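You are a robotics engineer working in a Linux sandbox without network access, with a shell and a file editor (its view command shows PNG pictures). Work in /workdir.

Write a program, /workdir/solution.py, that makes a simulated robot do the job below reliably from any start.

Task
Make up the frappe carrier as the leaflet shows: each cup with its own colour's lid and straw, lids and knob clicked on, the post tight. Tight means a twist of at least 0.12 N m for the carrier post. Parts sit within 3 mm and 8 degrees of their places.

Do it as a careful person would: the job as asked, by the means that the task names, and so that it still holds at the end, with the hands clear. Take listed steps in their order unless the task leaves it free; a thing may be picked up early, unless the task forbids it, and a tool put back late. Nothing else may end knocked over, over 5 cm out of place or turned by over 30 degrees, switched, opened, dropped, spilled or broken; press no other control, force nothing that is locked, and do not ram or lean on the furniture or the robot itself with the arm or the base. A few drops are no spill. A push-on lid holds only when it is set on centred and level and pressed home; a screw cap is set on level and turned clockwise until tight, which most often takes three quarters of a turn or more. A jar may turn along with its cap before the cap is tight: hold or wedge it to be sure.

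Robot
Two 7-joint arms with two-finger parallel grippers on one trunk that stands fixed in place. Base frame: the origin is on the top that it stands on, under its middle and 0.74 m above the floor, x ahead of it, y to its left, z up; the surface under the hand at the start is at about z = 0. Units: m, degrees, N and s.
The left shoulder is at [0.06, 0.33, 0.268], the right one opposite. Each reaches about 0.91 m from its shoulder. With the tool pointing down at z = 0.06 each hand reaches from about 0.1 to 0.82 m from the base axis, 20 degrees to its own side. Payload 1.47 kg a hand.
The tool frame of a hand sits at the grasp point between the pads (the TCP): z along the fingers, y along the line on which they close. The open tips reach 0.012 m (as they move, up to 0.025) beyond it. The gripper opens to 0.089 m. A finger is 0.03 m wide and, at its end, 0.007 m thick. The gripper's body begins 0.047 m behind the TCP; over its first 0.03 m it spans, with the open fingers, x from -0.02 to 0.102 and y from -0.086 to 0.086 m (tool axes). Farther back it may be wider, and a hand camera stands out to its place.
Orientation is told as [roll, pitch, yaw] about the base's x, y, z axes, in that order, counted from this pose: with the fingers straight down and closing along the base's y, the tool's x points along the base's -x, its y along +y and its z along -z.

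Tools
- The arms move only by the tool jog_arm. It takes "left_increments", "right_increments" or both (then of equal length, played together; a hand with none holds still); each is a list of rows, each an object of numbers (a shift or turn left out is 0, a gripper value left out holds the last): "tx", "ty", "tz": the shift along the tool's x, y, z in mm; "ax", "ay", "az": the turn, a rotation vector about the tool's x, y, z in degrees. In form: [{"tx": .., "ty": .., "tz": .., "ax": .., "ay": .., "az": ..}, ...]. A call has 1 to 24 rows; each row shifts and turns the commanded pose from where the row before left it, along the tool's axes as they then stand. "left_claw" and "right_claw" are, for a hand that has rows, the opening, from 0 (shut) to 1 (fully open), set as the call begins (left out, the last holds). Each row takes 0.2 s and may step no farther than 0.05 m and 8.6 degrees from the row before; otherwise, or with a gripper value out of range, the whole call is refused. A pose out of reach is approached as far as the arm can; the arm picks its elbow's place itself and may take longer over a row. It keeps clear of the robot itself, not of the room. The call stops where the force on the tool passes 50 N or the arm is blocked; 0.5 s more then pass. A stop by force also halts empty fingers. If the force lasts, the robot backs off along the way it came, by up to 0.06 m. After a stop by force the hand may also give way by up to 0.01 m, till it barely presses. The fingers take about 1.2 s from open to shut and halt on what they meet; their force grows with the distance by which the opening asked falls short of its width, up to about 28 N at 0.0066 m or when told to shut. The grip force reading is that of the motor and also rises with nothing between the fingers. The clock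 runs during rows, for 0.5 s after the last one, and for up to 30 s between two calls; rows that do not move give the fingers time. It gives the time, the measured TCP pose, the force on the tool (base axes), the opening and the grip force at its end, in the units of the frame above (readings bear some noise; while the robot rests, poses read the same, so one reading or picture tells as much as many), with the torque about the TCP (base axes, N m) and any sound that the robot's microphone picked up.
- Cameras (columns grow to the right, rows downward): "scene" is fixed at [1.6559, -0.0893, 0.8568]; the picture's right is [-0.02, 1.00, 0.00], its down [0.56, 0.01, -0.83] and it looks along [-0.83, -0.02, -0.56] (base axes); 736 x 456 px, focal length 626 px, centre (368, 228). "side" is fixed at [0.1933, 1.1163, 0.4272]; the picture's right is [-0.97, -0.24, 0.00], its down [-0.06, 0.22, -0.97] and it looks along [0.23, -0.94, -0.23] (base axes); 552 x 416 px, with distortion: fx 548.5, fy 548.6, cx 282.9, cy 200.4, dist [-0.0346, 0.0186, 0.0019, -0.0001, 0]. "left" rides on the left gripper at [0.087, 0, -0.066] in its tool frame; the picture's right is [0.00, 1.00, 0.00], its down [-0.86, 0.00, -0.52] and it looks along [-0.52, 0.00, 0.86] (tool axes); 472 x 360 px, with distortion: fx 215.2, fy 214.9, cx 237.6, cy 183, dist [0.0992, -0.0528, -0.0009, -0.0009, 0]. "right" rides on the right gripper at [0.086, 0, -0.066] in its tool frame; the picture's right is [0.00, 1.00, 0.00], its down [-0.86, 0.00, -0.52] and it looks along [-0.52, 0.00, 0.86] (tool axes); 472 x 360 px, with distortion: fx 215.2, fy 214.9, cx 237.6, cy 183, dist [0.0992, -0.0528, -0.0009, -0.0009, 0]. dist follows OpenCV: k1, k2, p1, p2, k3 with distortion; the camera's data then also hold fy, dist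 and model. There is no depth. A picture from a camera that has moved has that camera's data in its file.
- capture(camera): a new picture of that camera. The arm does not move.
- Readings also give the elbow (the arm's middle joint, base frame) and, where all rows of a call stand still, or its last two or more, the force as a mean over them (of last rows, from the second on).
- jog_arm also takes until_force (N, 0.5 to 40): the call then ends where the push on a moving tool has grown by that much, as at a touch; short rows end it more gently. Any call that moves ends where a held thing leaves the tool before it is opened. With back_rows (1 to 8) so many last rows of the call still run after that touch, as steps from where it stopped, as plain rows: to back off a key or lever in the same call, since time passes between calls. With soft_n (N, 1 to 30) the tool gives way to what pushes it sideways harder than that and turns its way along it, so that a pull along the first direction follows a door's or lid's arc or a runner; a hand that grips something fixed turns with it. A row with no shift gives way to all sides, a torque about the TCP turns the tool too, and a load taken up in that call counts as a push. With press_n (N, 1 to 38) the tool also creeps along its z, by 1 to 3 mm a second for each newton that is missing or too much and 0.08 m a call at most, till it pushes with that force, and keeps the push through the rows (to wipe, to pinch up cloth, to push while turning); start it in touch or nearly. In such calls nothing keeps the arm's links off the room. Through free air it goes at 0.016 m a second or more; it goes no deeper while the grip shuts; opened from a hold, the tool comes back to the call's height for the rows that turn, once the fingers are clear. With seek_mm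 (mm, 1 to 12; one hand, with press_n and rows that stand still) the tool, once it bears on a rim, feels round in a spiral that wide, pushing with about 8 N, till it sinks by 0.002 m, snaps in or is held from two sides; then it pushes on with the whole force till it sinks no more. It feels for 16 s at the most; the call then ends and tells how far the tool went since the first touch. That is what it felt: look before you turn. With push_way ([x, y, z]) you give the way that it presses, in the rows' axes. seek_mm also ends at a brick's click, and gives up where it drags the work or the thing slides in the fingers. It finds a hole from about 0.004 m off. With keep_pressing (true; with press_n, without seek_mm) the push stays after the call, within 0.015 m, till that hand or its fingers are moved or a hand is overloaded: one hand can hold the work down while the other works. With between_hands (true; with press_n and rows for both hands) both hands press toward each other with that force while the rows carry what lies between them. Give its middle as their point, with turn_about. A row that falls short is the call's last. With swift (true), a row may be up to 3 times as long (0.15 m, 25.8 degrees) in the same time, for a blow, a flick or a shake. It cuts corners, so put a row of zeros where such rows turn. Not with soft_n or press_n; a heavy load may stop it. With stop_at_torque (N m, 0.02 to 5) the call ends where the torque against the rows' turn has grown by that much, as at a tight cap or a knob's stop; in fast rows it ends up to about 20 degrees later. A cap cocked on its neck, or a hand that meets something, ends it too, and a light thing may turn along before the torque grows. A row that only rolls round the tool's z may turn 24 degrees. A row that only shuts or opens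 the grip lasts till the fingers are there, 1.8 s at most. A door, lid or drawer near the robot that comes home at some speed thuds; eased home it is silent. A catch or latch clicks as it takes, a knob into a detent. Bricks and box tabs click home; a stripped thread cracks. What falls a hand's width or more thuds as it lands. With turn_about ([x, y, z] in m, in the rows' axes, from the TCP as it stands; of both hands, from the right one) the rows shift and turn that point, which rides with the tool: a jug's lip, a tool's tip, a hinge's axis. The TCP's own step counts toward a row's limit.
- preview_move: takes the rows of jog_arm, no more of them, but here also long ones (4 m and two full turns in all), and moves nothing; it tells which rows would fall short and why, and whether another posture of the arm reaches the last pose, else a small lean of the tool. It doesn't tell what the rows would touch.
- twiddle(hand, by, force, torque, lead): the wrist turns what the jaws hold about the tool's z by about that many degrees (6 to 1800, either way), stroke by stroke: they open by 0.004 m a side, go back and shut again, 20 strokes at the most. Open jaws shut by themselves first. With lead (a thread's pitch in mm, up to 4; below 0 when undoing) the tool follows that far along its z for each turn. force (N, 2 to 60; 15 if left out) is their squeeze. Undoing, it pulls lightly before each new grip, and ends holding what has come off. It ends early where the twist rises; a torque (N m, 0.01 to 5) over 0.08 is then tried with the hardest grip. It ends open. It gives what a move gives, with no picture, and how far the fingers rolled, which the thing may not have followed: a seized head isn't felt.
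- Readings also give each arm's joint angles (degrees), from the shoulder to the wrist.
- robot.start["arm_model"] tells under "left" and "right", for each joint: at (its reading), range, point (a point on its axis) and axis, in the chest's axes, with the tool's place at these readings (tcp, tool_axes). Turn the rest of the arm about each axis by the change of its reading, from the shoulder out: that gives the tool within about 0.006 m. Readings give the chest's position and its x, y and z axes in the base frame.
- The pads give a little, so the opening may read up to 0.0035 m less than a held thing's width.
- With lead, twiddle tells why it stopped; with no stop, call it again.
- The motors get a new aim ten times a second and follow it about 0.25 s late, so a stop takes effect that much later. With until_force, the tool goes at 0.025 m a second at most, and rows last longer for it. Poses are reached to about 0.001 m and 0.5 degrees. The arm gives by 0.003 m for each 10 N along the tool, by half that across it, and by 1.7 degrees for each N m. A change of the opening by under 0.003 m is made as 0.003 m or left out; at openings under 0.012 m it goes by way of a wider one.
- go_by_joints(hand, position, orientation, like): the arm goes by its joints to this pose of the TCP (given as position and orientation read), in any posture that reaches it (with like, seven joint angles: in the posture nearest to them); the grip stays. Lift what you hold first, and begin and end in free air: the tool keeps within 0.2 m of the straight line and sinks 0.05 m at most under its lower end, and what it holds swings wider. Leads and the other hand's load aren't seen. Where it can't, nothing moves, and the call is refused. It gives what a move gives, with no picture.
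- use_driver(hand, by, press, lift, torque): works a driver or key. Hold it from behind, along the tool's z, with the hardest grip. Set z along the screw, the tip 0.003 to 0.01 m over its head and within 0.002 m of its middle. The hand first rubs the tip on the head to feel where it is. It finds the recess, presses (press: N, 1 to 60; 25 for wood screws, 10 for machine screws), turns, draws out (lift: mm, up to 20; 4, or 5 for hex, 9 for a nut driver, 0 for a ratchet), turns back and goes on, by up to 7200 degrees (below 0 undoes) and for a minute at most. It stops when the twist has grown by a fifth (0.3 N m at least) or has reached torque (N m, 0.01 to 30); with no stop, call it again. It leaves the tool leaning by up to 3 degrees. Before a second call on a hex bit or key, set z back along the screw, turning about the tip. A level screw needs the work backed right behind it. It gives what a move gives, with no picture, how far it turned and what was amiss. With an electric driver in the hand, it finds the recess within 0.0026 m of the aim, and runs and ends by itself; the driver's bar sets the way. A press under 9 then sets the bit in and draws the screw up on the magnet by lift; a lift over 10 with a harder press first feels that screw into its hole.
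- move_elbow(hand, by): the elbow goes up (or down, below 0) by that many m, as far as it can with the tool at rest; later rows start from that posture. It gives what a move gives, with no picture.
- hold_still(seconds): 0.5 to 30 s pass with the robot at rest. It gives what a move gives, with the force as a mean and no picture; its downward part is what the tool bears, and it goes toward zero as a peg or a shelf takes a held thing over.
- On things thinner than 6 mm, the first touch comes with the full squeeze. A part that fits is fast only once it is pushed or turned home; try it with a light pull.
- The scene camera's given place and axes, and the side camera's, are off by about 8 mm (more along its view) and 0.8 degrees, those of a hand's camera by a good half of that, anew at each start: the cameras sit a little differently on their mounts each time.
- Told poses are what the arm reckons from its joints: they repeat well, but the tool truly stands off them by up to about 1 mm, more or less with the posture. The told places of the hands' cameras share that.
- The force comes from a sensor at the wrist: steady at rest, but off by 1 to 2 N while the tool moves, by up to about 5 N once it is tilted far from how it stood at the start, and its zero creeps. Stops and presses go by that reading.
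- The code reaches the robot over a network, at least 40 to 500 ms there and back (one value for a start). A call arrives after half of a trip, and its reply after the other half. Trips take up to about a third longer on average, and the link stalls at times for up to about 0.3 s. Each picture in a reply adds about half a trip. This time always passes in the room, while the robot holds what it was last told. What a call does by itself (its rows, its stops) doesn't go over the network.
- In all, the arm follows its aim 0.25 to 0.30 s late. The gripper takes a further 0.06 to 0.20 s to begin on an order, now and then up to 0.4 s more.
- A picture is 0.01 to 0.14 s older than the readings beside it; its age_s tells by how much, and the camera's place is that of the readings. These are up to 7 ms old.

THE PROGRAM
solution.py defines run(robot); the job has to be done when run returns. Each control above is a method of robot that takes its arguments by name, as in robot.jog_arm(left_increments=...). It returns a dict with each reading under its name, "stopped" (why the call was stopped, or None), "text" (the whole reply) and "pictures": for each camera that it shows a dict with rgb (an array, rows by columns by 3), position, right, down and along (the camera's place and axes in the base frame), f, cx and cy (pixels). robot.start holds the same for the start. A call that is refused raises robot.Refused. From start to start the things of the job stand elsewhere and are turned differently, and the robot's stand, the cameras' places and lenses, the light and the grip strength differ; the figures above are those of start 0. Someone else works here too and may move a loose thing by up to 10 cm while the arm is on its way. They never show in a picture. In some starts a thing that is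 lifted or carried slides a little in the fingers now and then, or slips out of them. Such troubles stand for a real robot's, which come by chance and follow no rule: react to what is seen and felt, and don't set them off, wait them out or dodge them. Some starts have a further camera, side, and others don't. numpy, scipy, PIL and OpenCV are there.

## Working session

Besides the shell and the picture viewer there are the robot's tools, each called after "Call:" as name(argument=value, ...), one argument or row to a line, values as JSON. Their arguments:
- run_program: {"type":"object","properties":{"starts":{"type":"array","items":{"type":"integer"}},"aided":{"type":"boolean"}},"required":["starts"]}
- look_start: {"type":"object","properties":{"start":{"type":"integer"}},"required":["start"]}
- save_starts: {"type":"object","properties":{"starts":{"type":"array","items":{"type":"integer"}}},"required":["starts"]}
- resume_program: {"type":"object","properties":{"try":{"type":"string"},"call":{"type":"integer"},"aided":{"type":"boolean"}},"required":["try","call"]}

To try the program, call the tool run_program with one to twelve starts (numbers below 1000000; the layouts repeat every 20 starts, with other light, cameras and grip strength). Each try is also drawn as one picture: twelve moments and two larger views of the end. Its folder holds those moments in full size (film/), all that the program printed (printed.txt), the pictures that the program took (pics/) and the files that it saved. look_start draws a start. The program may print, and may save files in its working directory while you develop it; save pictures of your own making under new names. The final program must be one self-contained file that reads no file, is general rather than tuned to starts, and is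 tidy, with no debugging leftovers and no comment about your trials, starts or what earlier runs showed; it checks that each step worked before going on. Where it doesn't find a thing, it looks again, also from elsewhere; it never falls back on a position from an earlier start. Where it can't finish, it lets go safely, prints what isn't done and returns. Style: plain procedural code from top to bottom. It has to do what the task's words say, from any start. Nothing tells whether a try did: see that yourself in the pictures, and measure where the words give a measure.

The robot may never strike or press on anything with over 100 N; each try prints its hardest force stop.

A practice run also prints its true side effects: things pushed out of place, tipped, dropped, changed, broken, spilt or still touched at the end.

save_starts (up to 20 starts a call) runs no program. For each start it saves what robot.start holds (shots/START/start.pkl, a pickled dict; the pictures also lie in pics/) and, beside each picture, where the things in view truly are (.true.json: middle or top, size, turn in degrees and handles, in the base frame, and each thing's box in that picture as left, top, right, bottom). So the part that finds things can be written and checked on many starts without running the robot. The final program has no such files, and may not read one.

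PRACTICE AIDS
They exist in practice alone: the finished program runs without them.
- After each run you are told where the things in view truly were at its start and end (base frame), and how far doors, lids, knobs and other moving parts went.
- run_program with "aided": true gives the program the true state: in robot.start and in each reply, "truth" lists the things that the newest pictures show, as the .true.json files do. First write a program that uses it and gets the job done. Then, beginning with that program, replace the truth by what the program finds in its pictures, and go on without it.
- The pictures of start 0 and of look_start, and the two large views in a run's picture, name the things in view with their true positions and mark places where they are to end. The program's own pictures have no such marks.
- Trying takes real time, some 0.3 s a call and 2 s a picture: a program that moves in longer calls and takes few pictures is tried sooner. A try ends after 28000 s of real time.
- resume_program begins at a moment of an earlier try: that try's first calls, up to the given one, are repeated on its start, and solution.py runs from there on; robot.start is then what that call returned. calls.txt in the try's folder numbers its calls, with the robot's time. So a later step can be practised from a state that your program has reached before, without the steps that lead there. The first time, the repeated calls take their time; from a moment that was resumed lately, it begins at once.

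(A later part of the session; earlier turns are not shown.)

```bash
cd /workdir && ls && ls tmp | head -100 && cat mk.py && cat src/a_kit.py
```

```text
K
L
__pycache__
base0.py
dev.py
ed.py
env.sh
fake.py
geo.py
geo2.py
mk.py
pics
runs
shots
solution.py
src
start0
t1.py
tmp
tools.py
wrap.py
T.py
T2.py
a.png
a.txt
b.png
b.txt
b_b1.pkl
b_b2.pkl
b_b3.pkl
b_base.pkl
bench.pkl
bench.py
built.py
c1.py
c2.py
c3.py
cal.pkl
cal6.py
col.py
dec.py
dec2.py
e1.py
e2.py
e3.py
e4.py
e5.py
ed1.py
ed2.py
ed3.py
ed4.py
ed5.py
el.py
fs.pkl
fs.py
g1.py
g2.py
g3.py
g4.py
g5.py
g6.py
g7.py
g8.py
g9.py
h1.py
h2.py
h3.py
h4.py
h5.py
hsv.pkl
hsv.py
leaf.py
lf.py
lint.py
mkb.py
mos.py
mt.py
nw.pkl
nw.py
nw2.py
nw3.py
nw4.py
nw5.py
o.png
o1
o2
p1.py
p2.py
p3.py
pl.py
q1.py
q2.py
q3.py
rt.py
s1.png
s1.py
s13.png
scenes0.png
scenes12.png
scenes16.png
scenes4.png
scenes8.png
sh.py
src_ctx10
src_ctx4
src_ctx6
src_ctx7
src_ctx8
src_ctx9
st1.pkl
st12.pkl
st13.pkl
st15.pkl
st18.pkl
st19.pkl
st2.pkl
st4.pkl
st5.pkl
st6.pkl
st7.pkl
st8.pkl
import sys; sys.path.insert(0,'/workdir')
import dev
src=dev.build(); compile(src,'x','exec')
if sys.argv[1:]==['final']: open('/workdir/solution.py','w').write(src)
else:
    extra='entry=None; drop=0\n'+(open(sys.argv[1]).read() if sys.argv[1:] else '')
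    open('/workdir/solution.py','w').write("import sys\nsys.path.insert(0,'/workdir')\nimport wrap\nSRC="+repr(src)+"\n"+extra+"def run(robot):\n    wrap.run_logged(robot,SRC,entry,drop)\n")
"""Makes up the frappe carrier: post, knob, milk pots, tins, cups, lids and straws, in the leaflet's order.

Every part is a known solid of revolution. It is found by matching its outline and colour in the
hand camera's pictures, and it is looked at again before it is gripped, before it is put in, and after.
Lengths are in metres and in the base frame unless a comment says otherwise.
"""
import functools
import itertools

import cv2
import numpy as np
from scipy.spatial.transform import Rotation

UP = np.array([0.0, 0.0, 1.0])
COLOURS = ('red', 'yellow', 'green', 'blue')

# Ranges of hue, saturation and brightness; the mat counts as neutral and of brightness 1.
PAINTS = {
    'red': ((-6, 10), (0.4, 1.1), (0.15, 4)),
    'yellow': ((43, 58), (0.5, 1.1), (0.15, 4)),
    'green': ((85, 150), (0.2, 1.1), (0.15, 4)),
    'blue': ((205, 245), (0.22, 1.1), (0.15, 4)),
    'pink': ((-36, -6), (0.2, 0.42), (0.55, 1.75)),
    'brown': ((11, 25), (0.17, 0.6), (0.2, 0.9)),
    'wood': ((27, 37), (0.28, 0.58), (0.6, 2)),
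    'white': ((-90, 330), (-1, 0.18), (1.1, 4)),
    'ink': ((-90, 330), (0.28, 1.1), (0.1, 4)),
    'dark': ((-90, 330), (-1, 1.1), (-1, 0.35)),
    'grey': ((-90, 330), (-1, 0.28), (0.5, 4)),
}

# The parts in the leaflet's order, with the corners of each one's profile: radius, height, how plain that ring is
# when it is no silhouette, and the paint of the face that begins there ('own' is the part's colour).
PROFILES = {
    'post': [(0, 0, 0, 'own'), (0.01, 0, 0.5, 'own'), (0.01, 0.15, 1, 'grey'), (0.004, 0.15, 0.3, None),
             (0.004, 0.162, 0.3, None), (0, 0.162, 0, None)],
    'knob': [(0, 0, 0, 'dark'), (0.004, 0, 4, 'own'), (0.0105, 0, 0.5, 'own'), (0.0105, 0.014, 0, None), (0.018, 0.018, 0.2, 'own'),
             (0.018, 0.028, 0.2, None), (0.013, 0.033, 0.5, 'own'), (0, 0.033, 0, None)],
    'pot': [(0, 0, 0, 'own'), (0.014, 0, 0.5, 'own'), (0.0163, 0.027, 0, None), (0.0173, 0.028, 1, None),
            (0.0151, 0.028, 0.5, 'white'), (0, 0.028, 0, None)],
    'tin': [(0, 0, 0, 'own'), (0.0185, 0, 0.5, 'own'), (0.0185, 0.057, 0, None), (0.0194, 0.057, 1, 'steel'),
            (0.019, 0.068, 0.7, 'steel'), (0, 0.068, 0, None)],
    'cup': [(0, 0, 0, 'own'), (0.023, 0, 0.5, 'own'), (0.0273, 0.1, 0, None), (0.0253, 0.1, 1, 'own'),
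            (0, 0.1, 0, None)],
    'lid': [(0, 0, 0, 'own'), (0.03, 0, 0.3, None), (0.03, 0.009, 0.3, 'own'), (0.0125, 0.009, 0.3, 'own'),
            (0.0125, 0.023, 0.4, None), (0.0064, 0.023, 1, None), (0, 0.023, 0, None)],
    'straw': [(0, 0, 0, None), (0.0036, 0, 0.5, 'own'), (0.0036, 0.15, 0.3, None), (0.0028, 0.15, 0.6, None),
              (0, 0.15, 0, None)],
}
SHAPES = {kind: np.array([row[:2] for row in rows], float) for kind, rows in PROFILES.items()}

# The carrier's own x points to its blue and green end, its y to the red and blue side.
CUP_WELLS = {'red': (-0.046, 0.044), 'yellow': (-0.046, -0.044), 'green': (0.046, -0.044), 'blue': (0.046, 0.044)}
TIN_WELLS = {'brown': (-0.112, 0.0), 'pink': (0.112, 0.0)}
POT_WELLS = [(-0.112, -0.056), (-0.112, 0.056), (0.112, -0.056), (0.112, 0.056)]
WELLS = [(xy, radius) for group, radius in ((CUP_WELLS.values(), 0.0253), (TIN_WELLS.values(), 0.02), (POT_WELLS, 0.0157))
         for xy in group]
WELL_FLOOR = 0.016
FLOOR = 0.002  # Thickness of the floor of a cup, and of the rack.
LID_OVERLAP = 0.0065
# Half length, half width and the height of the top of the flat things.
SLABS = {'mat': (0.44, 0.16, 0.008), 'carrier': (0.14, 0.0825, 0.0275), 'rack': (0.073, 0.012, 0.04)}
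# The leaflet: half width, length up its slope, the slope's angle and the height of its foot.
LEAFLET = (0.21, 0.297, np.radians(60), 0.01)

# Where a part may be gripped: the height on its axis, its width there, and how deep that point lies between the pads.
# The first two grips serve to put it in its place, the others only to turn it over or to get it out of a tight spot.
GRIPS = {
    'post': [(0.128, 0.02, 0.016), (0.128, 0.02, 0.007), (0.08, 0.02, 0.007), (0.03, 0.02, 0.007)],
    'knob': [(0.023, 0.036, 0.010), (0.023, 0.036, 0.006), (0.005, 0.021, 0.005)],
    'pot': [(0.0265, 0.035, 0.009), (0.0265, 0.035, 0.006), (0.005, 0.03, 0.006), (0.019, 0.035, 0.004)],
    'tin': [(0.061, 0.039, 0.014), (0.061, 0.039, 0.008), (0.032, 0.037, 0.008), (0.008, 0.037, 0.008)],
    'cup': [(0.092, 0.055, 0.012), (0.078, 0.054, 0.012), (0.05, 0.052, 0.01), (0.01, 0.048, 0.01)],
    'lid': [(0.018, 0.025, 0.007), (0.019, 0.025, 0.005), (0.0045, 0.06, 0.003)],
    'straw': [(0.138, 0.008, 0.008), (0.138, 0.008, 0.003), *[(height, 0.008, 0.003) for height in (0.11, 0.075, 0.04, 0.012)]],
}
# How far the tool may lean from a part's axis while it puts the part in its place (degrees).
LEANS = {'post': 62, 'knob': 12, 'pot': 47, 'tin': 47, 'cup': 47, 'lid': 12, 'straw': 92}
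# How a part may be left on the way, the most useful first: its tilt as it touches down, and once it has settled.
RELEASES = {
    'post': [(0, 0), (90, 90)],
    'knob': [(0, 0), (68, 68), (90, 68), (180, 180)],
    'pot': [(0, 0), (83, 83), (22, 0), (105, 83), (180, 180)],
    'tin': [(0, 0), (89, 89), (180, 180)],
    'cup': [(0, 0), (87.5, 87.5), (180, 180)],
    'lid': [(0, 0), (40, 0), (80, 0), (92, 0), (180, 180)],
    'straw': [(90, 90)],
}
FASTENED = ('post', 'knob', 'lid')
# How far off a part may be and still go into its seat, and how wide the chamfer round the seat is.
SEATS = {'post': (0.001, 0.001), 'knob': (0.0005, 0.002), 'pot': (0.0013, 0.002), 'tin': (0.0013, 0.002),
         'cup': (0.0018, 0.002), 'lid': (0.0013, 0), 'straw': (0.0019, 0)}
# The least score of a part in its place that leaves no doubt.
PLAIN = {'post': 0.55, 'knob': 0.55, 'pot': 0.7, 'tin': 0.55, 'cup': 0.65, 'lid': 0.55, 'straw': 0.4}
# The hand behind the fingers, as boxes in tool axes: palm, body, plug, camera, its stalk, wrist.
HAND = [[(-0.02, -0.052, -0.077), (0.02, 0.052, -0.047)], [(-0.0375, -0.052, -0.15), (0.0375, 0.052, -0.077)],
        [(-0.057, -0.035, -0.118), (-0.0375, 0.035, -0.076)], [(0.07, -0.024, -0.1), (0.113, 0.024, -0.053)],
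        [(0.0375, -0.015, -0.155), (0.09, 0.015, -0.085)], [(-0.042, -0.042, -0.22), (0.042, 0.042, -0.15)]]
# The robot's own mast, its foot and its padding: x, y, radius, top.
STAND = [(0.0, 0.0, 0.025, 0.9), (0.0, 0.0, 0.06, 0.1), (-0.055, 0.13, 0.075, 0.04), (-0.07, 0.12, 0.06, 0.075)]
MAKESHIFT = 6  # Holds that cost this much or more are makeshift ones.
TRIES = 4  # How often the work on one part is begun anew.
FULL_GAP = 0.089
OTHER = {'left': 'right', 'right': 'left'}
TROUBLES = (RuntimeError, ValueError)

# What is known so far. A thing is a dict: p is the middle of its foot and a its axis
# (for a flat thing, its own x); p is None while it is not known where it is.
things = {}
state = {}
random = np.random.default_rng(0)


# ---------------------------------------------------------------- geometry

def unit(v):
    return v / np.maximum(np.linalg.norm(v, axis=-1, keepdims=True), 1e-9)


def turned(vector):
    """The rotation matrices of rotation vectors."""
    vector = np.asarray(vector, float)
    return Rotation.from_rotvec(vector.reshape(-1, 3)).as_matrix().reshape(vector.shape[:-1] + (3, 3))


def level(angle):
    """Level unit vectors with these headings."""
    angle = np.asarray(angle, float)
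    return np.stack([np.cos(angle), np.sin(angle), 0 * angle], -1)


def frame(flat):
    return np.stack([flat['a'], np.cross(UP, flat['a']), UP], 1)


def on_carrier(x, y, z):
    return things['carrier']['p'] + frame(things['carrier']) @ [x, y, z]


def size(thing):
    """Greatest radius and height of a part."""
    return SHAPES[thing['kind']].max(0)


def middle(thing):
    return thing['p'] + thing['a'] * size(thing)[1] / 2


def tilt(axis):
    return np.degrees(np.arccos(np.clip(axis[..., 2], -1, 1)))


def parts():
    """The parts whose place is known."""
    return [t for t in things.values() if t['kind'] in SHAPES and t['p'] is not None]


def is_fast(thing):
    """Whether a part is in its place and fastened, or has its lid on."""
    return thing['placed'] and (thing['kind'] in FASTENED or thing['kind'] == 'cup' and things[thing['colour'] + ' lid']['placed'])


def inside(name, xy):
    """How far points lie inside the outline of a flat thing."""
    slab = things[name]
    local = np.abs((xy[..., :2] - slab['p'][:2]) @ frame(slab)[:2, :2])
    return np.minimum(SLABS[name][0] - local[..., 0], SLABS[name][1] - local[..., 1])


def rings(shape, axis, count=12):
    """Points round the corners of a profile, from the part's foot; each ring begins at its lowest point."""
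    low = unit(np.cross(axis, np.cross(axis, UP + [1e-6, 0, 0])))
    angle = np.arange(count)[:, None] * 2 * np.pi / count
    spokes = np.cos(angle) * low[..., None, :] + np.sin(angle) * np.cross(axis, low)[..., None, :]
    return shape[:, 0, None, None] * spokes[..., None, :, :] + shape[:, 1, None, None] * axis[..., None, None, :]


@functools.lru_cache(None)
def piece_rims(kind, step):
    """Radius and height of both rims of each of the short pieces that make up a part."""
    shape, rims = SHAPES[kind][1:-1], []
    for low, high in zip(shape, shape[1:]):
        cuts = np.linspace(low, high, int(np.ceil((high[1] - low[1]) / step)) + 1)
        rims += [rim for pair in zip(cuts, cuts[1:]) for rim in pair]
    return np.array(rims)


def slices(thing):
    """A part as a stack of short pieces, each given by 24 points on its two rims."""
    return thing['p'] + rings(piece_rims(thing['kind'], 0.02), thing['a']).reshape(-1, 24, 3)


def slab_corners(name):
    signs = np.array([[1, 1, 1], [1, -1, 1], [-1, -1, 1], [-1, 1, 1]])
    return things[name]['p'] + (signs * SLABS[name]) @ frame(things[name]).T


def on_leaflet(across, up):
    """Points of the leaflet's face in its own frame."""
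    across, up = np.broadcast_arrays(across, up)
    return np.stack([across, up * np.cos(LEAFLET[2]), LEAFLET[3] + up * np.sin(LEAFLET[2])], -1)


def finger_reach(gap):
    """How far the finger tips reach beyond the TCP at this opening."""
    return np.sqrt(0.055 ** 2 - (gap / 2 - 0.009) ** 2) - 0.03


def finger_boxes(gap):
    """Both fingers as boxes in tool axes: tips, middles, knuckles."""
    end, y = finger_reach(gap), gap / 2
    boxes = [[(-0.015, y, end - 0.018), (0.015, y + 0.008, end)],
             [(-0.015, y, end - 0.042), (0.015, y + 0.017, end - 0.018)],
             [(-0.015, y, -0.077), (0.015, y + 0.042, end - 0.042)]]
    return np.array([np.array(box) * [1, side, 1] for box in boxes for side in (1, -1)])


def fill(image, pixels, value):
    hull = cv2.convexHull(np.clip(np.round(pixels), -8000, 8000).astype(np.int32))
    cv2.fillConvexPoly(image, hull, float(value))


def cells(points):
    """Where points lie on a height map, whose cells are 2 mm wide."""
    return (points[..., :2] + np.float32([0.3, 1.0])) / np.float32(0.002)


def height_at(heights, points):
    """What a height map holds under rows of points."""
    return cv2.remap(heights, np.ascontiguousarray(cells(points), np.float32), None, cv2.INTER_NEAREST)


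def disc(x, y, radius, height):
    return [x, y, height] + radius * level(np.arange(16) * np.pi / 8)


def height_map(skip, columns=(), leaflet_margin=0.0):
    """The height of all known things but one, and of some columns (x, y, radius, top)."""
    base = [slab_corners(name) for name in ('mat', 'carrier') if things[name]['p'] is not None]
    base += [disc(*on_carrier(*well, 0)[:2], radius, WELL_FLOOR) for well, radius in WELLS if things['carrier']['p'] is not None]
    pieces = [piece for other in parts() if other is not skip and not other['held'] for piece in slices(other)]
    pieces += [disc(*column) for column in columns] + ([slab_corners('rack')] if things['rack']['p'] is not None else [])
    leaflet = things['leaflet']
    for up in np.linspace(0, LEAFLET[1], 40) if leaflet['p'] is not None else []:
        strip = on_leaflet(np.array([-1, 1, 1, -1]) * LEAFLET[0], [up, up, LEAFLET[1] + 0.01, LEAFLET[1] + 0.01])
        strip[:, 2] = strip[0, 2] + leaflet_margin
        pieces.append(leaflet['p'] + strip @ frame(leaflet).T)
    layers = np.zeros((2, 900, 750), np.float32)
    for layer, group in zip(layers, (base, sorted(pieces, key=lambda piece: piece[:, 2].max()))):
        for piece in group:
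            fill(layer, cells(piece), piece[:, 2].max())
    return layers.max(0)


def relief(thing, slim=1):
    """The height of what a thing could rest on, drawn slimmer by so many cells so that it may also lean against it."""
    return cv2.erode(height_map(thing, leaflet_margin=-0.008), np.ones((2 * slim + 1,) * 2, np.uint8))


def rest(thing, xy, axes, floor):
    """The foot points of a thing that rests on a height map with these axes and its middle over these points."""
    if thing['kind'] not in SHAPES:
        return np.column_stack([xy, np.zeros(len(xy))])
    foot = xy - axes[:, :2] * size(thing)[1] / 2
    rims = rings(np.unique(piece_rims(thing['kind'], 0.011), axis=0), axes, 4).reshape(len(xy), -1, 3)
    height = (height_at(floor, foot[:, None] + rims[..., :2]) - rims[..., 2]).max(1)
    racked = (thing['kind'] == 'straw') & (axes[:, 2] > 0.98)
    return np.column_stack([foot, np.where(racked, SLABS['mat'][2] + FLOOR, height)])


def would_tip(thing, xy, axes, floor):
    """In which of these resting poses a part would sink by leaning more or less."""
    half, steeper = size(thing)[1] / 2, unit(np.cross(axes, np.cross(UP, axes)))
    now, *others = [rest(thing, xy, a, floor)[:, 2] + half * a[:, 2] for a in (unit(axes + k * steeper) for k in (0, 0.2, -0.2))]
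    return (np.minimum(*others) < now - 0.012 * np.hypot(size(thing)[0], half)) & (tilt(axes) > 10)
```

```bash
cd /workdir && cat src/c_arm.py
```

```text
# ---------------------------------------------------------------- the arm and the room round it

def call(control, **arguments):
    try:
        state['reply'] = getattr(state['robot'], control)(**arguments)
    except state['robot'].Refused as refusal:
        raise RuntimeError(f'{control} was refused: {refusal}')
    state['clicked'] |= any(sound in str(state['reply'].get('heard')) for sound in ('click', 'snap'))
    return state['reply']


def reading(name):
    return np.array(state['reply'][f"{state['hand']}_{name}"], float)


def tool_pose():
    return reading('position'), Rotation.from_euler('xyz', reading('orientation'), degrees=True).as_matrix() * [-1, 1, -1]


def shoulder(hand=None):
    start = state['robot'].start
    return np.add(start['chest position'], start['arm_model'][hand or state['hand']]['point'][0])


def chain(joints):
    """For rows of joint angles: the tool's places and axes, and a point and the direction of each joint's axis."""
    model = state['robot'].start['arm_model'][state['hand']]
    turn = np.tile(np.eye(3), (len(joints), 1, 1))
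    shift = np.tile(state['robot'].start['chest position'], (len(joints), 1))
    points, axes = [], []
    for i, (point, axis) in enumerate(zip(np.array(model['point']), unit(np.array(model['axis'])))):
        points.append(turn @ point + shift)
        axes.append(turn @ axis)
        turn = turn @ turned(np.radians(joints[:, i:i + 1] - model['at'][i]) * axis)
        shift = points[-1] - turn @ point
    return turn @ model['tcp'] + shift, turn @ np.transpose(model['tool_axes']), np.stack(points, 1), np.stack(axes, 1)


def postures(places, turns):
    """Joint angles with the elbow up for these tool poses, which of them are within easy reach, and the joints' places."""
    model = state['robot'].start['arm_model'][state['hand']]
    low, high = np.transpose(model['range'])
    joints = np.tile([0.0, 0, 0, 90, 0, 90, 0], (len(places), 1))
    wrist = places - 0.2 * turns[:, :, 2] - shoulder()
    joints[:, 0] = np.degrees(np.arctan2(wrist[:, 1], wrist[:, 0])) * model['axis'][0][2]
    _, now, _, axes = chain(joints)
    rest_of_turn = Rotation.from_matrix(turns @ now.transpose(0, 2, 1)).as_quat()
    joints[:, 6] = 2 * np.degrees(np.arctan2(np.sum(rest_of_turn[:, :3] * axes[:, 6], 1), rest_of_turn[:, 3]))
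    free = [0, 1, 3, 4, 5, 6]
    for _ in range(20):
        place, now, points, axes = chain(joints)
        error = np.hstack([places - place, 0.3 * Rotation.from_matrix(turns @ now.transpose(0, 2, 1)).as_rotvec()])
        slopes = np.concatenate([np.cross(axes, place[:, None] - points), 0.3 * axes], 2)[:, free]
        step = np.linalg.solve(slopes @ slopes.transpose(0, 2, 1) + 1e-4 * np.eye(6), slopes @ error[:, :, None])[:, :, 0]
        joints[:, free] += np.degrees(step / np.maximum(1, np.abs(step).max(1, keepdims=True) / 0.4))
        joints[:, 6] = (joints[:, 6] + 180) % 360 - 180
        joints[:, :6] = np.clip(joints[:, :6], low[:6] + 5, high[:6] - 5)
    easy = (np.linalg.norm(error, axis=1) < 0.001) & (np.linalg.norm(points[:, 5] - shoulder(), axis=1) < 0.638)
    easy &= (np.abs(joints[:, 4]) < 100) & (joints[:, 5] > 18) & (np.abs(joints[:, 6]) < 145)  # The wrist would flip over or stop.
    easy &= (joints[:, 1] > -70) & (np.linalg.norm((places - shoulder())[:, :2], axis=1) > 0.16)  # The arm would meet its own foot.
    return joints, easy, points


def box_points(boxes, spacing):
    points = []
    for a, b in np.array(boxes):
        grid = np.stack(np.meshgrid(*[np.linspace(i, j, int(abs(j - i) / spacing) + 2) for i, j in zip(a, b)]), -1).reshape(-1, 3)
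        points.append(grid[np.any(np.isclose(grid, a) | np.isclose(grid, b), 1)])
    return np.concatenate(points).astype(np.float32)


@functools.lru_cache(None)
def hand_points(gap):
    """Points on the finger tips, and on the rest of the hand, in tool axes."""
    fingers = finger_boxes(gap)
    return box_points(fingers[:4], 0.007), box_points([*fingers[4:], *HAND], 0.014)


def obstacles(skip=None):
    """Maps of the height of all that is known, widened by 2, 4, 8, 20 and 48 mm."""
    other_arm = (*shoulder(OTHER[state['hand']])[:2], 0.1, 0.9)
    heights, maps = height_map(skip, state['fixtures'] + [other_arm], 0.006), {}
    kernels = [cv2.getStructuringElement(shape, (3, 3)) for shape in (cv2.MORPH_RECT, cv2.MORPH_CROSS, cv2.MORPH_CROSS)]
    for n in range(24):
        heights = cv2.dilate(heights, kernels[n % 3])
        if 2 * n + 2 in (2, 4, 8, 20, 48):
            maps[2 * n + 2] = heights
    return maps


def headroom(heights, points):
    """For each row of points, by how much the lowest one clears the height map."""
    return (points[..., 2] - height_at(heights, points)).min(1)


def carried(points, places, turns):
    """Points in tool axes, for each of these tool poses."""
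    return places[:, None].astype(np.float32) + points @ turns.transpose(0, 2, 1).astype(np.float32)


def arm_headroom(maps, joints):
    """By how much the upper arm, the forearm and the wrist clear the things under them."""
    links = [joints[:, a] + (joints[:, b] - joints[:, a]) * share for a, b in ((1, 3), (3, 5), (5, 6)) for share in (0.25, 0.5, 0.75, 1)]
    return headroom(maps[48], np.stack(links, 1)) - 0.05


def sidestep(turns):
    """Where a hand stands 25 mm above its pose if it is to come down with no finger over the part."""
    y = turns[..., 1]
    return -0.025 * y * [1, 1, 0] * y[..., 2:] / np.maximum(1 - y[..., 2:] ** 2, 0.4)


def pose_costs(places, turns, gap, maps):
    """How awkward it is to come down on these tool poses: infinite where the hand would touch or the arm not reach."""
    tips, body = hand_points(round(float(gap), 3))
    costs = (1 + turns[:, 2, 2]) * 1.5 + turns[:, 2, 1] ** 2
    costs[(turns[:, 2, 2] > 0.04) | (np.abs(turns[:, 2, 1]) > 0.75)] = np.inf
    for hand, place, turn, cost in state['barred']:
        near = (np.linalg.norm((places - place) * [1, 1, 0.4], axis=1) < 0.04) & (np.sum(turns * turn, (1, 2)) > 2.7)
        costs[near & (hand == state['hand'])] += cost
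    for points, least, margin, wider in ((tips, -0.001, 2, 8), (body, 0.005, 8, 20)):
        left = np.flatnonzero(np.isfinite(costs))
        for chunk in np.array_split(left, len(left) // 300 + 1) if len(left) else []:
            world = carried(points, places[chunk], turns[chunk])
            costs[chunk] += np.where(headroom(maps[margin], world) < least, np.inf, 0.5 * (headroom(maps[wider], world) < least))
    rolled = np.flatnonzero(np.isfinite(costs) & (np.abs(turns[:, 2, 1]) > 0.15))
    if len(rolled):
        world = carried(body, places[rolled] + sidestep(turns[rolled]) + 0.025 * UP, turns[rolled])
        costs[rolled[headroom(maps[4], world) < 0]] = np.inf
    left = np.flatnonzero(np.isfinite(costs))
    if len(left):
        joints, easy, points = postures(places[left], turns[left])
        room = arm_headroom(maps, points)
        easy &= (room > 0) & (np.linalg.norm(points[:, 5] + 0.07 * UP - shoulder(), axis=1) < 0.642)
        strain = 0.3 * (joints[:, 6] / 145) ** 4 + 0.2 * (joints[:, 4] / 90) ** 2 + np.maximum(0, 35 - joints[:, 5]) / 60
        costs[left] += np.where(easy, strain + 15 * np.maximum(0, 0.035 - room), np.inf)
    return costs


def tool_poses(p, a, feet, axes):
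    """For each way of holding a part (its foot and axis in tool axes), 24 tool poses round the part at p, a."""
    spokes = rings(np.array([[1.0, 0]]), a, 24)[0]
    part = np.stack([spokes, np.cross(a, spokes), np.broadcast_to(a, spokes.shape)], 2)
    radial = unit(np.cross([1e-4, -1, 0], axes))
    turns = part @ np.stack([radial, np.cross(axes, radial), axes], 1)[:, None]
    return (p - (turns @ feet[:, None, :, None])[..., 0]).reshape(-1, 3), turns.reshape(-1, 3, 3)


def load():
    """The part in the hand, with its pose brought up to date; None if the hand is empty."""
    for thing in parts():
        if thing['held']:
            place, turn = tool_pose()
            thing['p'], thing['a'] = place + turn @ thing['held'][0], turn @ thing['held'][1]
            return thing
    return None


def follow(poses, step=0.04, claw=None, **options):
    """Moves the tool through these poses in straight lines; tells why it was stopped, if it was."""
    rows, ends, (place, turn) = [], [], tool_pose()
    for end, end_turn in poses:
        spin = Rotation.from_matrix(turn.T @ end_turn).as_rotvec()
        count = int(max(np.linalg.norm(end - place) / step, np.degrees(np.linalg.norm(spin)) / 8)) + 1
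        for i in range(count):
            shift = (end - place) / count @ turn @ turned(spin * i / count)
            rows.append(dict(zip(('tx', 'ty', 'tz', 'ax', 'ay', 'az'), np.r_[shift * 1000, np.degrees(spin) / count].tolist())))
            ends.append(place + (end - place) * (i + 1) / count)
        place, turn = end, end_turn
    if claw is not None:
        options[state['hand'] + '_claw'] = float(np.clip(claw / FULL_GAP, 0, 1))
    for chunk in np.array_split(np.arange(len(rows)), (len(rows) - 1) // 24 + 1):
        stopped = call('jog_arm', **{state['hand'] + '_increments': [rows[i] for i in chunk]}, **options)['stopped']
        if load() and (reading('finger_gap') < 0.4 * load()['width'] or 'left the tool' in str(stopped)):
            raise RuntimeError(f"the {load()['name']} slipped out of the fingers")
        if stopped or np.linalg.norm(reading('position') - ends[chunk[-1]]) > 0.008:
            return stopped or 'it fell short'
    return None


def rise(height, **options):
    place, turn = tool_pose()
    return follow([(place + height * UP, turn)], **options)


def set_gap(gap):
    follow([tool_pose()], claw=gap)


def swing(turn, place):
    """A tool's orientation as its lean (a rotation vector) and its turn from the direction of the arm."""
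    axis = np.cross(-UP, turn[:, 2])
    lean = unit(axis) * np.arctan2(np.linalg.norm(axis), -turn[2, 2])
    ahead, arm = turned(-lean) @ turn[:, 0], place - 0.2 * turn[:, 2] - shoulder()
    heading = np.arctan2(arm[1], arm[0])
    return np.r_[lean, heading + (np.arctan2(ahead[1], ahead[0]) - heading + np.pi) % (2 * np.pi) - np.pi]


def on_top(xy):
    """How far points lie inside the part of the table between the robot and the mat's far side."""
    corners = [shoulder('left'), shoulder('right'), *slab_corners('mat')] if things['mat']['p'] is not None else None
    if corners is None:
        return np.ones(xy.shape[:-1])
    hull = cv2.convexHull(np.float32(corners)[:, :2].copy())[:, 0]
    sides = unit(np.roll(hull, -1, 0) - hull)
    return ((xy[..., None, 1] - hull[:, 1]) * sides[:, 0] - (xy[..., None, 0] - hull[:, 0]) * sides[:, 1]).min(-1)


def raise_elbow():
    """Brings the elbow back up to where the plans reckon with it."""
    elbow = postures(*(part[None] for part in tool_pose()))[2][0, 3]
    sunk = elbow[2] - reading('elbow')[2]
    if sunk > (0.004 if np.linalg.norm(elbow - reading('elbow')) > 0.07 else 0.012):
        call('move_elbow', hand=state['hand'], by=float(sunk))


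def courses(ends, genes, share):
    """Level ways between two poses, and the tool's orientation on them.

    A row of genes tells how the way and the turn bend, and how far the tool's lean turns along with the tool.
    """
    mix = np.column_stack([1 - share, share])
    straight = mix @ [np.r_[place[:2], swing(turn, place)] for place, turn in ends]
    own_lean = mix @ [end[2:5] @ turned(end[5] * UP) for end in straight[[0, -1]]]
    bent = straight[:, [0, 1, 5]] + np.sin(np.pi * np.outer(share, [1, 2, 3])) @ genes[:, :9].reshape(-1, 3, 3)
    spins = turned(bent[..., 2:] * UP)
    lean = straight[:, 2:5] + np.clip(genes[:, 9:, None], 0, 1) * ((spins @ own_lean[..., None])[..., 0] - straight[:, 2:5])
    return bent * [1, 1, 0], turned(lean) @ spins * [1, -1, -1]


def distances(paths, turns):
    """How far the hand has come on each of these ways, its turning included."""
    steps = np.linalg.norm(np.diff(paths, axis=1), axis=2) + 0.08 * np.linalg.norm(np.diff(turns, axis=1), axis=(2, 3))
    return np.pad(np.cumsum(steps, 1), ((0, 0), (1, 0)))


def lift(paths, turns, world, ends, heights):
    """Raises level ways over the things on them, but for what is too tall; a load comes down again between them."""
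    needed = 0.012 - headroom(np.minimum(heights, 0.3), world).reshape(paths.shape[:2])
    needed[:, [0, -1]] = ends[0][0][2], ends[1][0][2]
    along = distances(paths, turns)
    if not load():
        needed = np.minimum(np.maximum.accumulate(needed, 1), np.maximum.accumulate(needed[:, ::-1], 1)[:, ::-1])
    paths[..., 2] = (needed[:, None] - 1.5 * np.maximum(0, np.abs(along[:, None] - along[..., None]) - 0.025)).max(2)


def way_costs(ends, genes, points, maps):
    """For rows of genes: how long, high, tight and awkward their ways are, and how badly a load could fall on them."""
    paths, turns = courses(ends, genes, np.linspace(0, 1, 31))
    world, held = carried(points, paths.reshape(-1, 3), turns.reshape(-1, 3, 3)), load()
    lift(paths, turns, world, ends, maps[8 if held else 20])
    tight = headroom(maps[20], world).reshape(paths.shape[:2]) + paths[..., 2] < 0
    risk = 0.25 + 0.6 * tight + 0.5 * paths[..., 2]
    if held:
        axes = turns @ held['held'][1]
        centres = paths + turns @ held['held'][0] + axes * size(held)[1] / 2
        lowest = centres[..., 2] - np.abs(axes[..., 2]) * size(held)[1] / 2
        on_step = np.abs(inside('mat', centres)) < size(held)[0]
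        topples = np.clip(np.maximum(0, lowest - 0.045) / 0.05 + np.maximum(0, tilt(axes) - 4) / 15 + 0.7 * on_step, 0, 1)
        if held['kind'] in ('post', 'straw'):
            topples = 0.5 + 2 * lowest
        edge = np.clip(1 - on_top(centres) / 0.15, 0, 3) + np.clip(3 - 12 * np.linalg.norm((centres - shoulder())[..., :2], axis=2), 0, 1)
        risk += 0.5 * edge + 0.5 * (height_at(maps[20], centres) > 0.012) + topples * (1 + 2 * edge + (height_at(maps[48], centres) > 0.012))
    along = distances(paths, turns)
    costs = np.sum(np.diff(along) * (risk[:, 1:] + risk[:, :-1]) / 2, 1)
    costs += np.sum((paths[:, [0, -1], 2] - [ends[0][0][2], ends[1][0][2]]) * risk[:, [0, -1]], 1)
    _, easy, joints = postures(paths[:, 1::4].reshape(-1, 3), turns[:, 1::4].reshape(-1, 3, 3))
    costs += 5 * (~easy | (arm_headroom(maps, joints) < 0)).reshape(len(paths), -1).mean(1)
    return costs + 100 * (height_at(maps[2], world).reshape(len(paths), 31, -1)[:, 1:].max((1, 2)) > 0.5)


def route(end, end_turn, points, spacing):
    """Poses on the best way to a pose that can be found for the hand with these points; None if there is none."""
    ends, maps = (tool_pose(), (end, end_turn)), obstacles()
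    scale = np.r_[np.outer([1, 0.5, 0.3], [0.07, 0.07, 0.4]).ravel(), 0.5]
    genes = np.zeros((26, 10))
    genes[2:, :2] = np.vstack([width * level(np.arange(8) * np.pi / 4)[:, :2] for width in (0.05, 0.11, 0.2)])
    genes[1:, 9] = bool(load())
    for spread in (1, 1, 0.7, 0.5, 0.3, 0.2, 0) if load() else (1, 0.6, 0):
        costs = way_costs(ends, genes, points[::3], maps)
        genes = genes[np.argsort(costs)[:4]]
        if costs.min() < (0.06 if load() else 0.5):
            break
        genes = np.vstack([genes, np.repeat(genes, 9, 0) + spread * scale * random.normal(size=(36, 10)) * (random.random((36, 10)) < 0.6)])
    share = np.linspace(0, 1, 200)
    along = distances(*courses(ends, genes[:1], share))[0] + 1e-4 * share
    paths, turns = courses(ends, genes[:1], np.interp(np.linspace(0, along[-1], 3 * int(along[-1] / spacing) + 4), along, share))
    lift(paths, turns, carried(points, paths[0], turns[0]), ends, maps[8 if load() else 20])
    return list(zip(paths[0, ::3], turns[0, ::3])) if costs.min() < 100 else None


def travel(end, end_turn, claw=None):
    """Goes up, across and down to a pose."""
    (place, turn), held = tool_pose(), load()
    points = np.vstack(hand_points(round(float(reading('finger_gap')), 3)) + (hand_points(round(claw, 3)) if claw else ()))
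    if held:  # It may slide down, and swivel a little.
        part = slices(held).reshape(-1, 3)
        sag = np.clip(part[:, 2].max() - place[2] + finger_reach(held['width']), 0, 0.03)
        points = np.vstack([points, *((part - sag * UP - place) @ turn @ turned([[0, -0.06, 0], [0, 0.06, 0]]))]).astype(np.float32)
    spacing = 0.024 if held else 0.036
    poses = route(end, end_turn, points, spacing)
    stopped = poses[0][0][2] > place[2] + 0.004 and rise(poses[0][0][2] - place[2], step=spacing) if poses else 'there is no clear way'
    leg = 7 if max(tilt(-turn[:, 2]), tilt(-end_turn[:, 2])) > 22 else 99  # A leaning tool makes the elbow swing out.
    poses = [*poses[1:], poses[-1], (end, end_turn)] if poses else []
    while poses and not stopped:
        stopped, poses = follow(poses[:leg], step=1.25 * spacing, claw=claw), poses[leg:]
        if not stopped:
            raise_elbow()
    if stopped:
        state['barred'].append((state['hand'], end, end_turn, np.inf))
    expect(stopped)


def expect(stopped):
    if stopped:
        raise RuntimeError(f'the arm was stopped: {stopped}')


def go_by_joints(place, turn):
    joints = postures(place[None], turn[None])[0][0]
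    angles = Rotation.from_matrix(turn * [-1, 1, -1]).as_euler('xyz', degrees=True)
    expect(call('go_by_joints', hand=state['hand'], position=place.tolist(), orientation=angles.tolist(), like=joints.tolist())['stopped'])


def upright_tool(heading):
    """The tool pointing down with its camera on this side."""
    return turned(heading * UP) * [1, -1, -1]


def ready_pose():
    side = np.sign(shoulder()[1])
    return shoulder() * [1, 1, 0] + [0.25, -0.1 * side, 0.42], upright_tool(-0.4 * side)


def go_ready():
    """Takes the empty hand up to where it is clear of everything, and untwists the arm there."""
    try:
        travel(*ready_pose())
    except RuntimeError:
        if reading('position')[2] < 0.3:
            raise
    go_by_joints(*ready_pose())


def untwist():
    """Brings the empty arm back to its usual posture if it has drifted into another one."""
    if abs(reading('joint angles')[2]) > 85 or reading('joint angles')[5] < 0:
        go_ready()


def park():
    """Takes the hand out to its own side and back."""
    heading = 2.2 * np.sign(shoulder()[1])
    go_by_joints(shoulder() * [1, 1, 0] + 0.4 * level(heading) + 0.42 * UP, upright_tool(heading))
```

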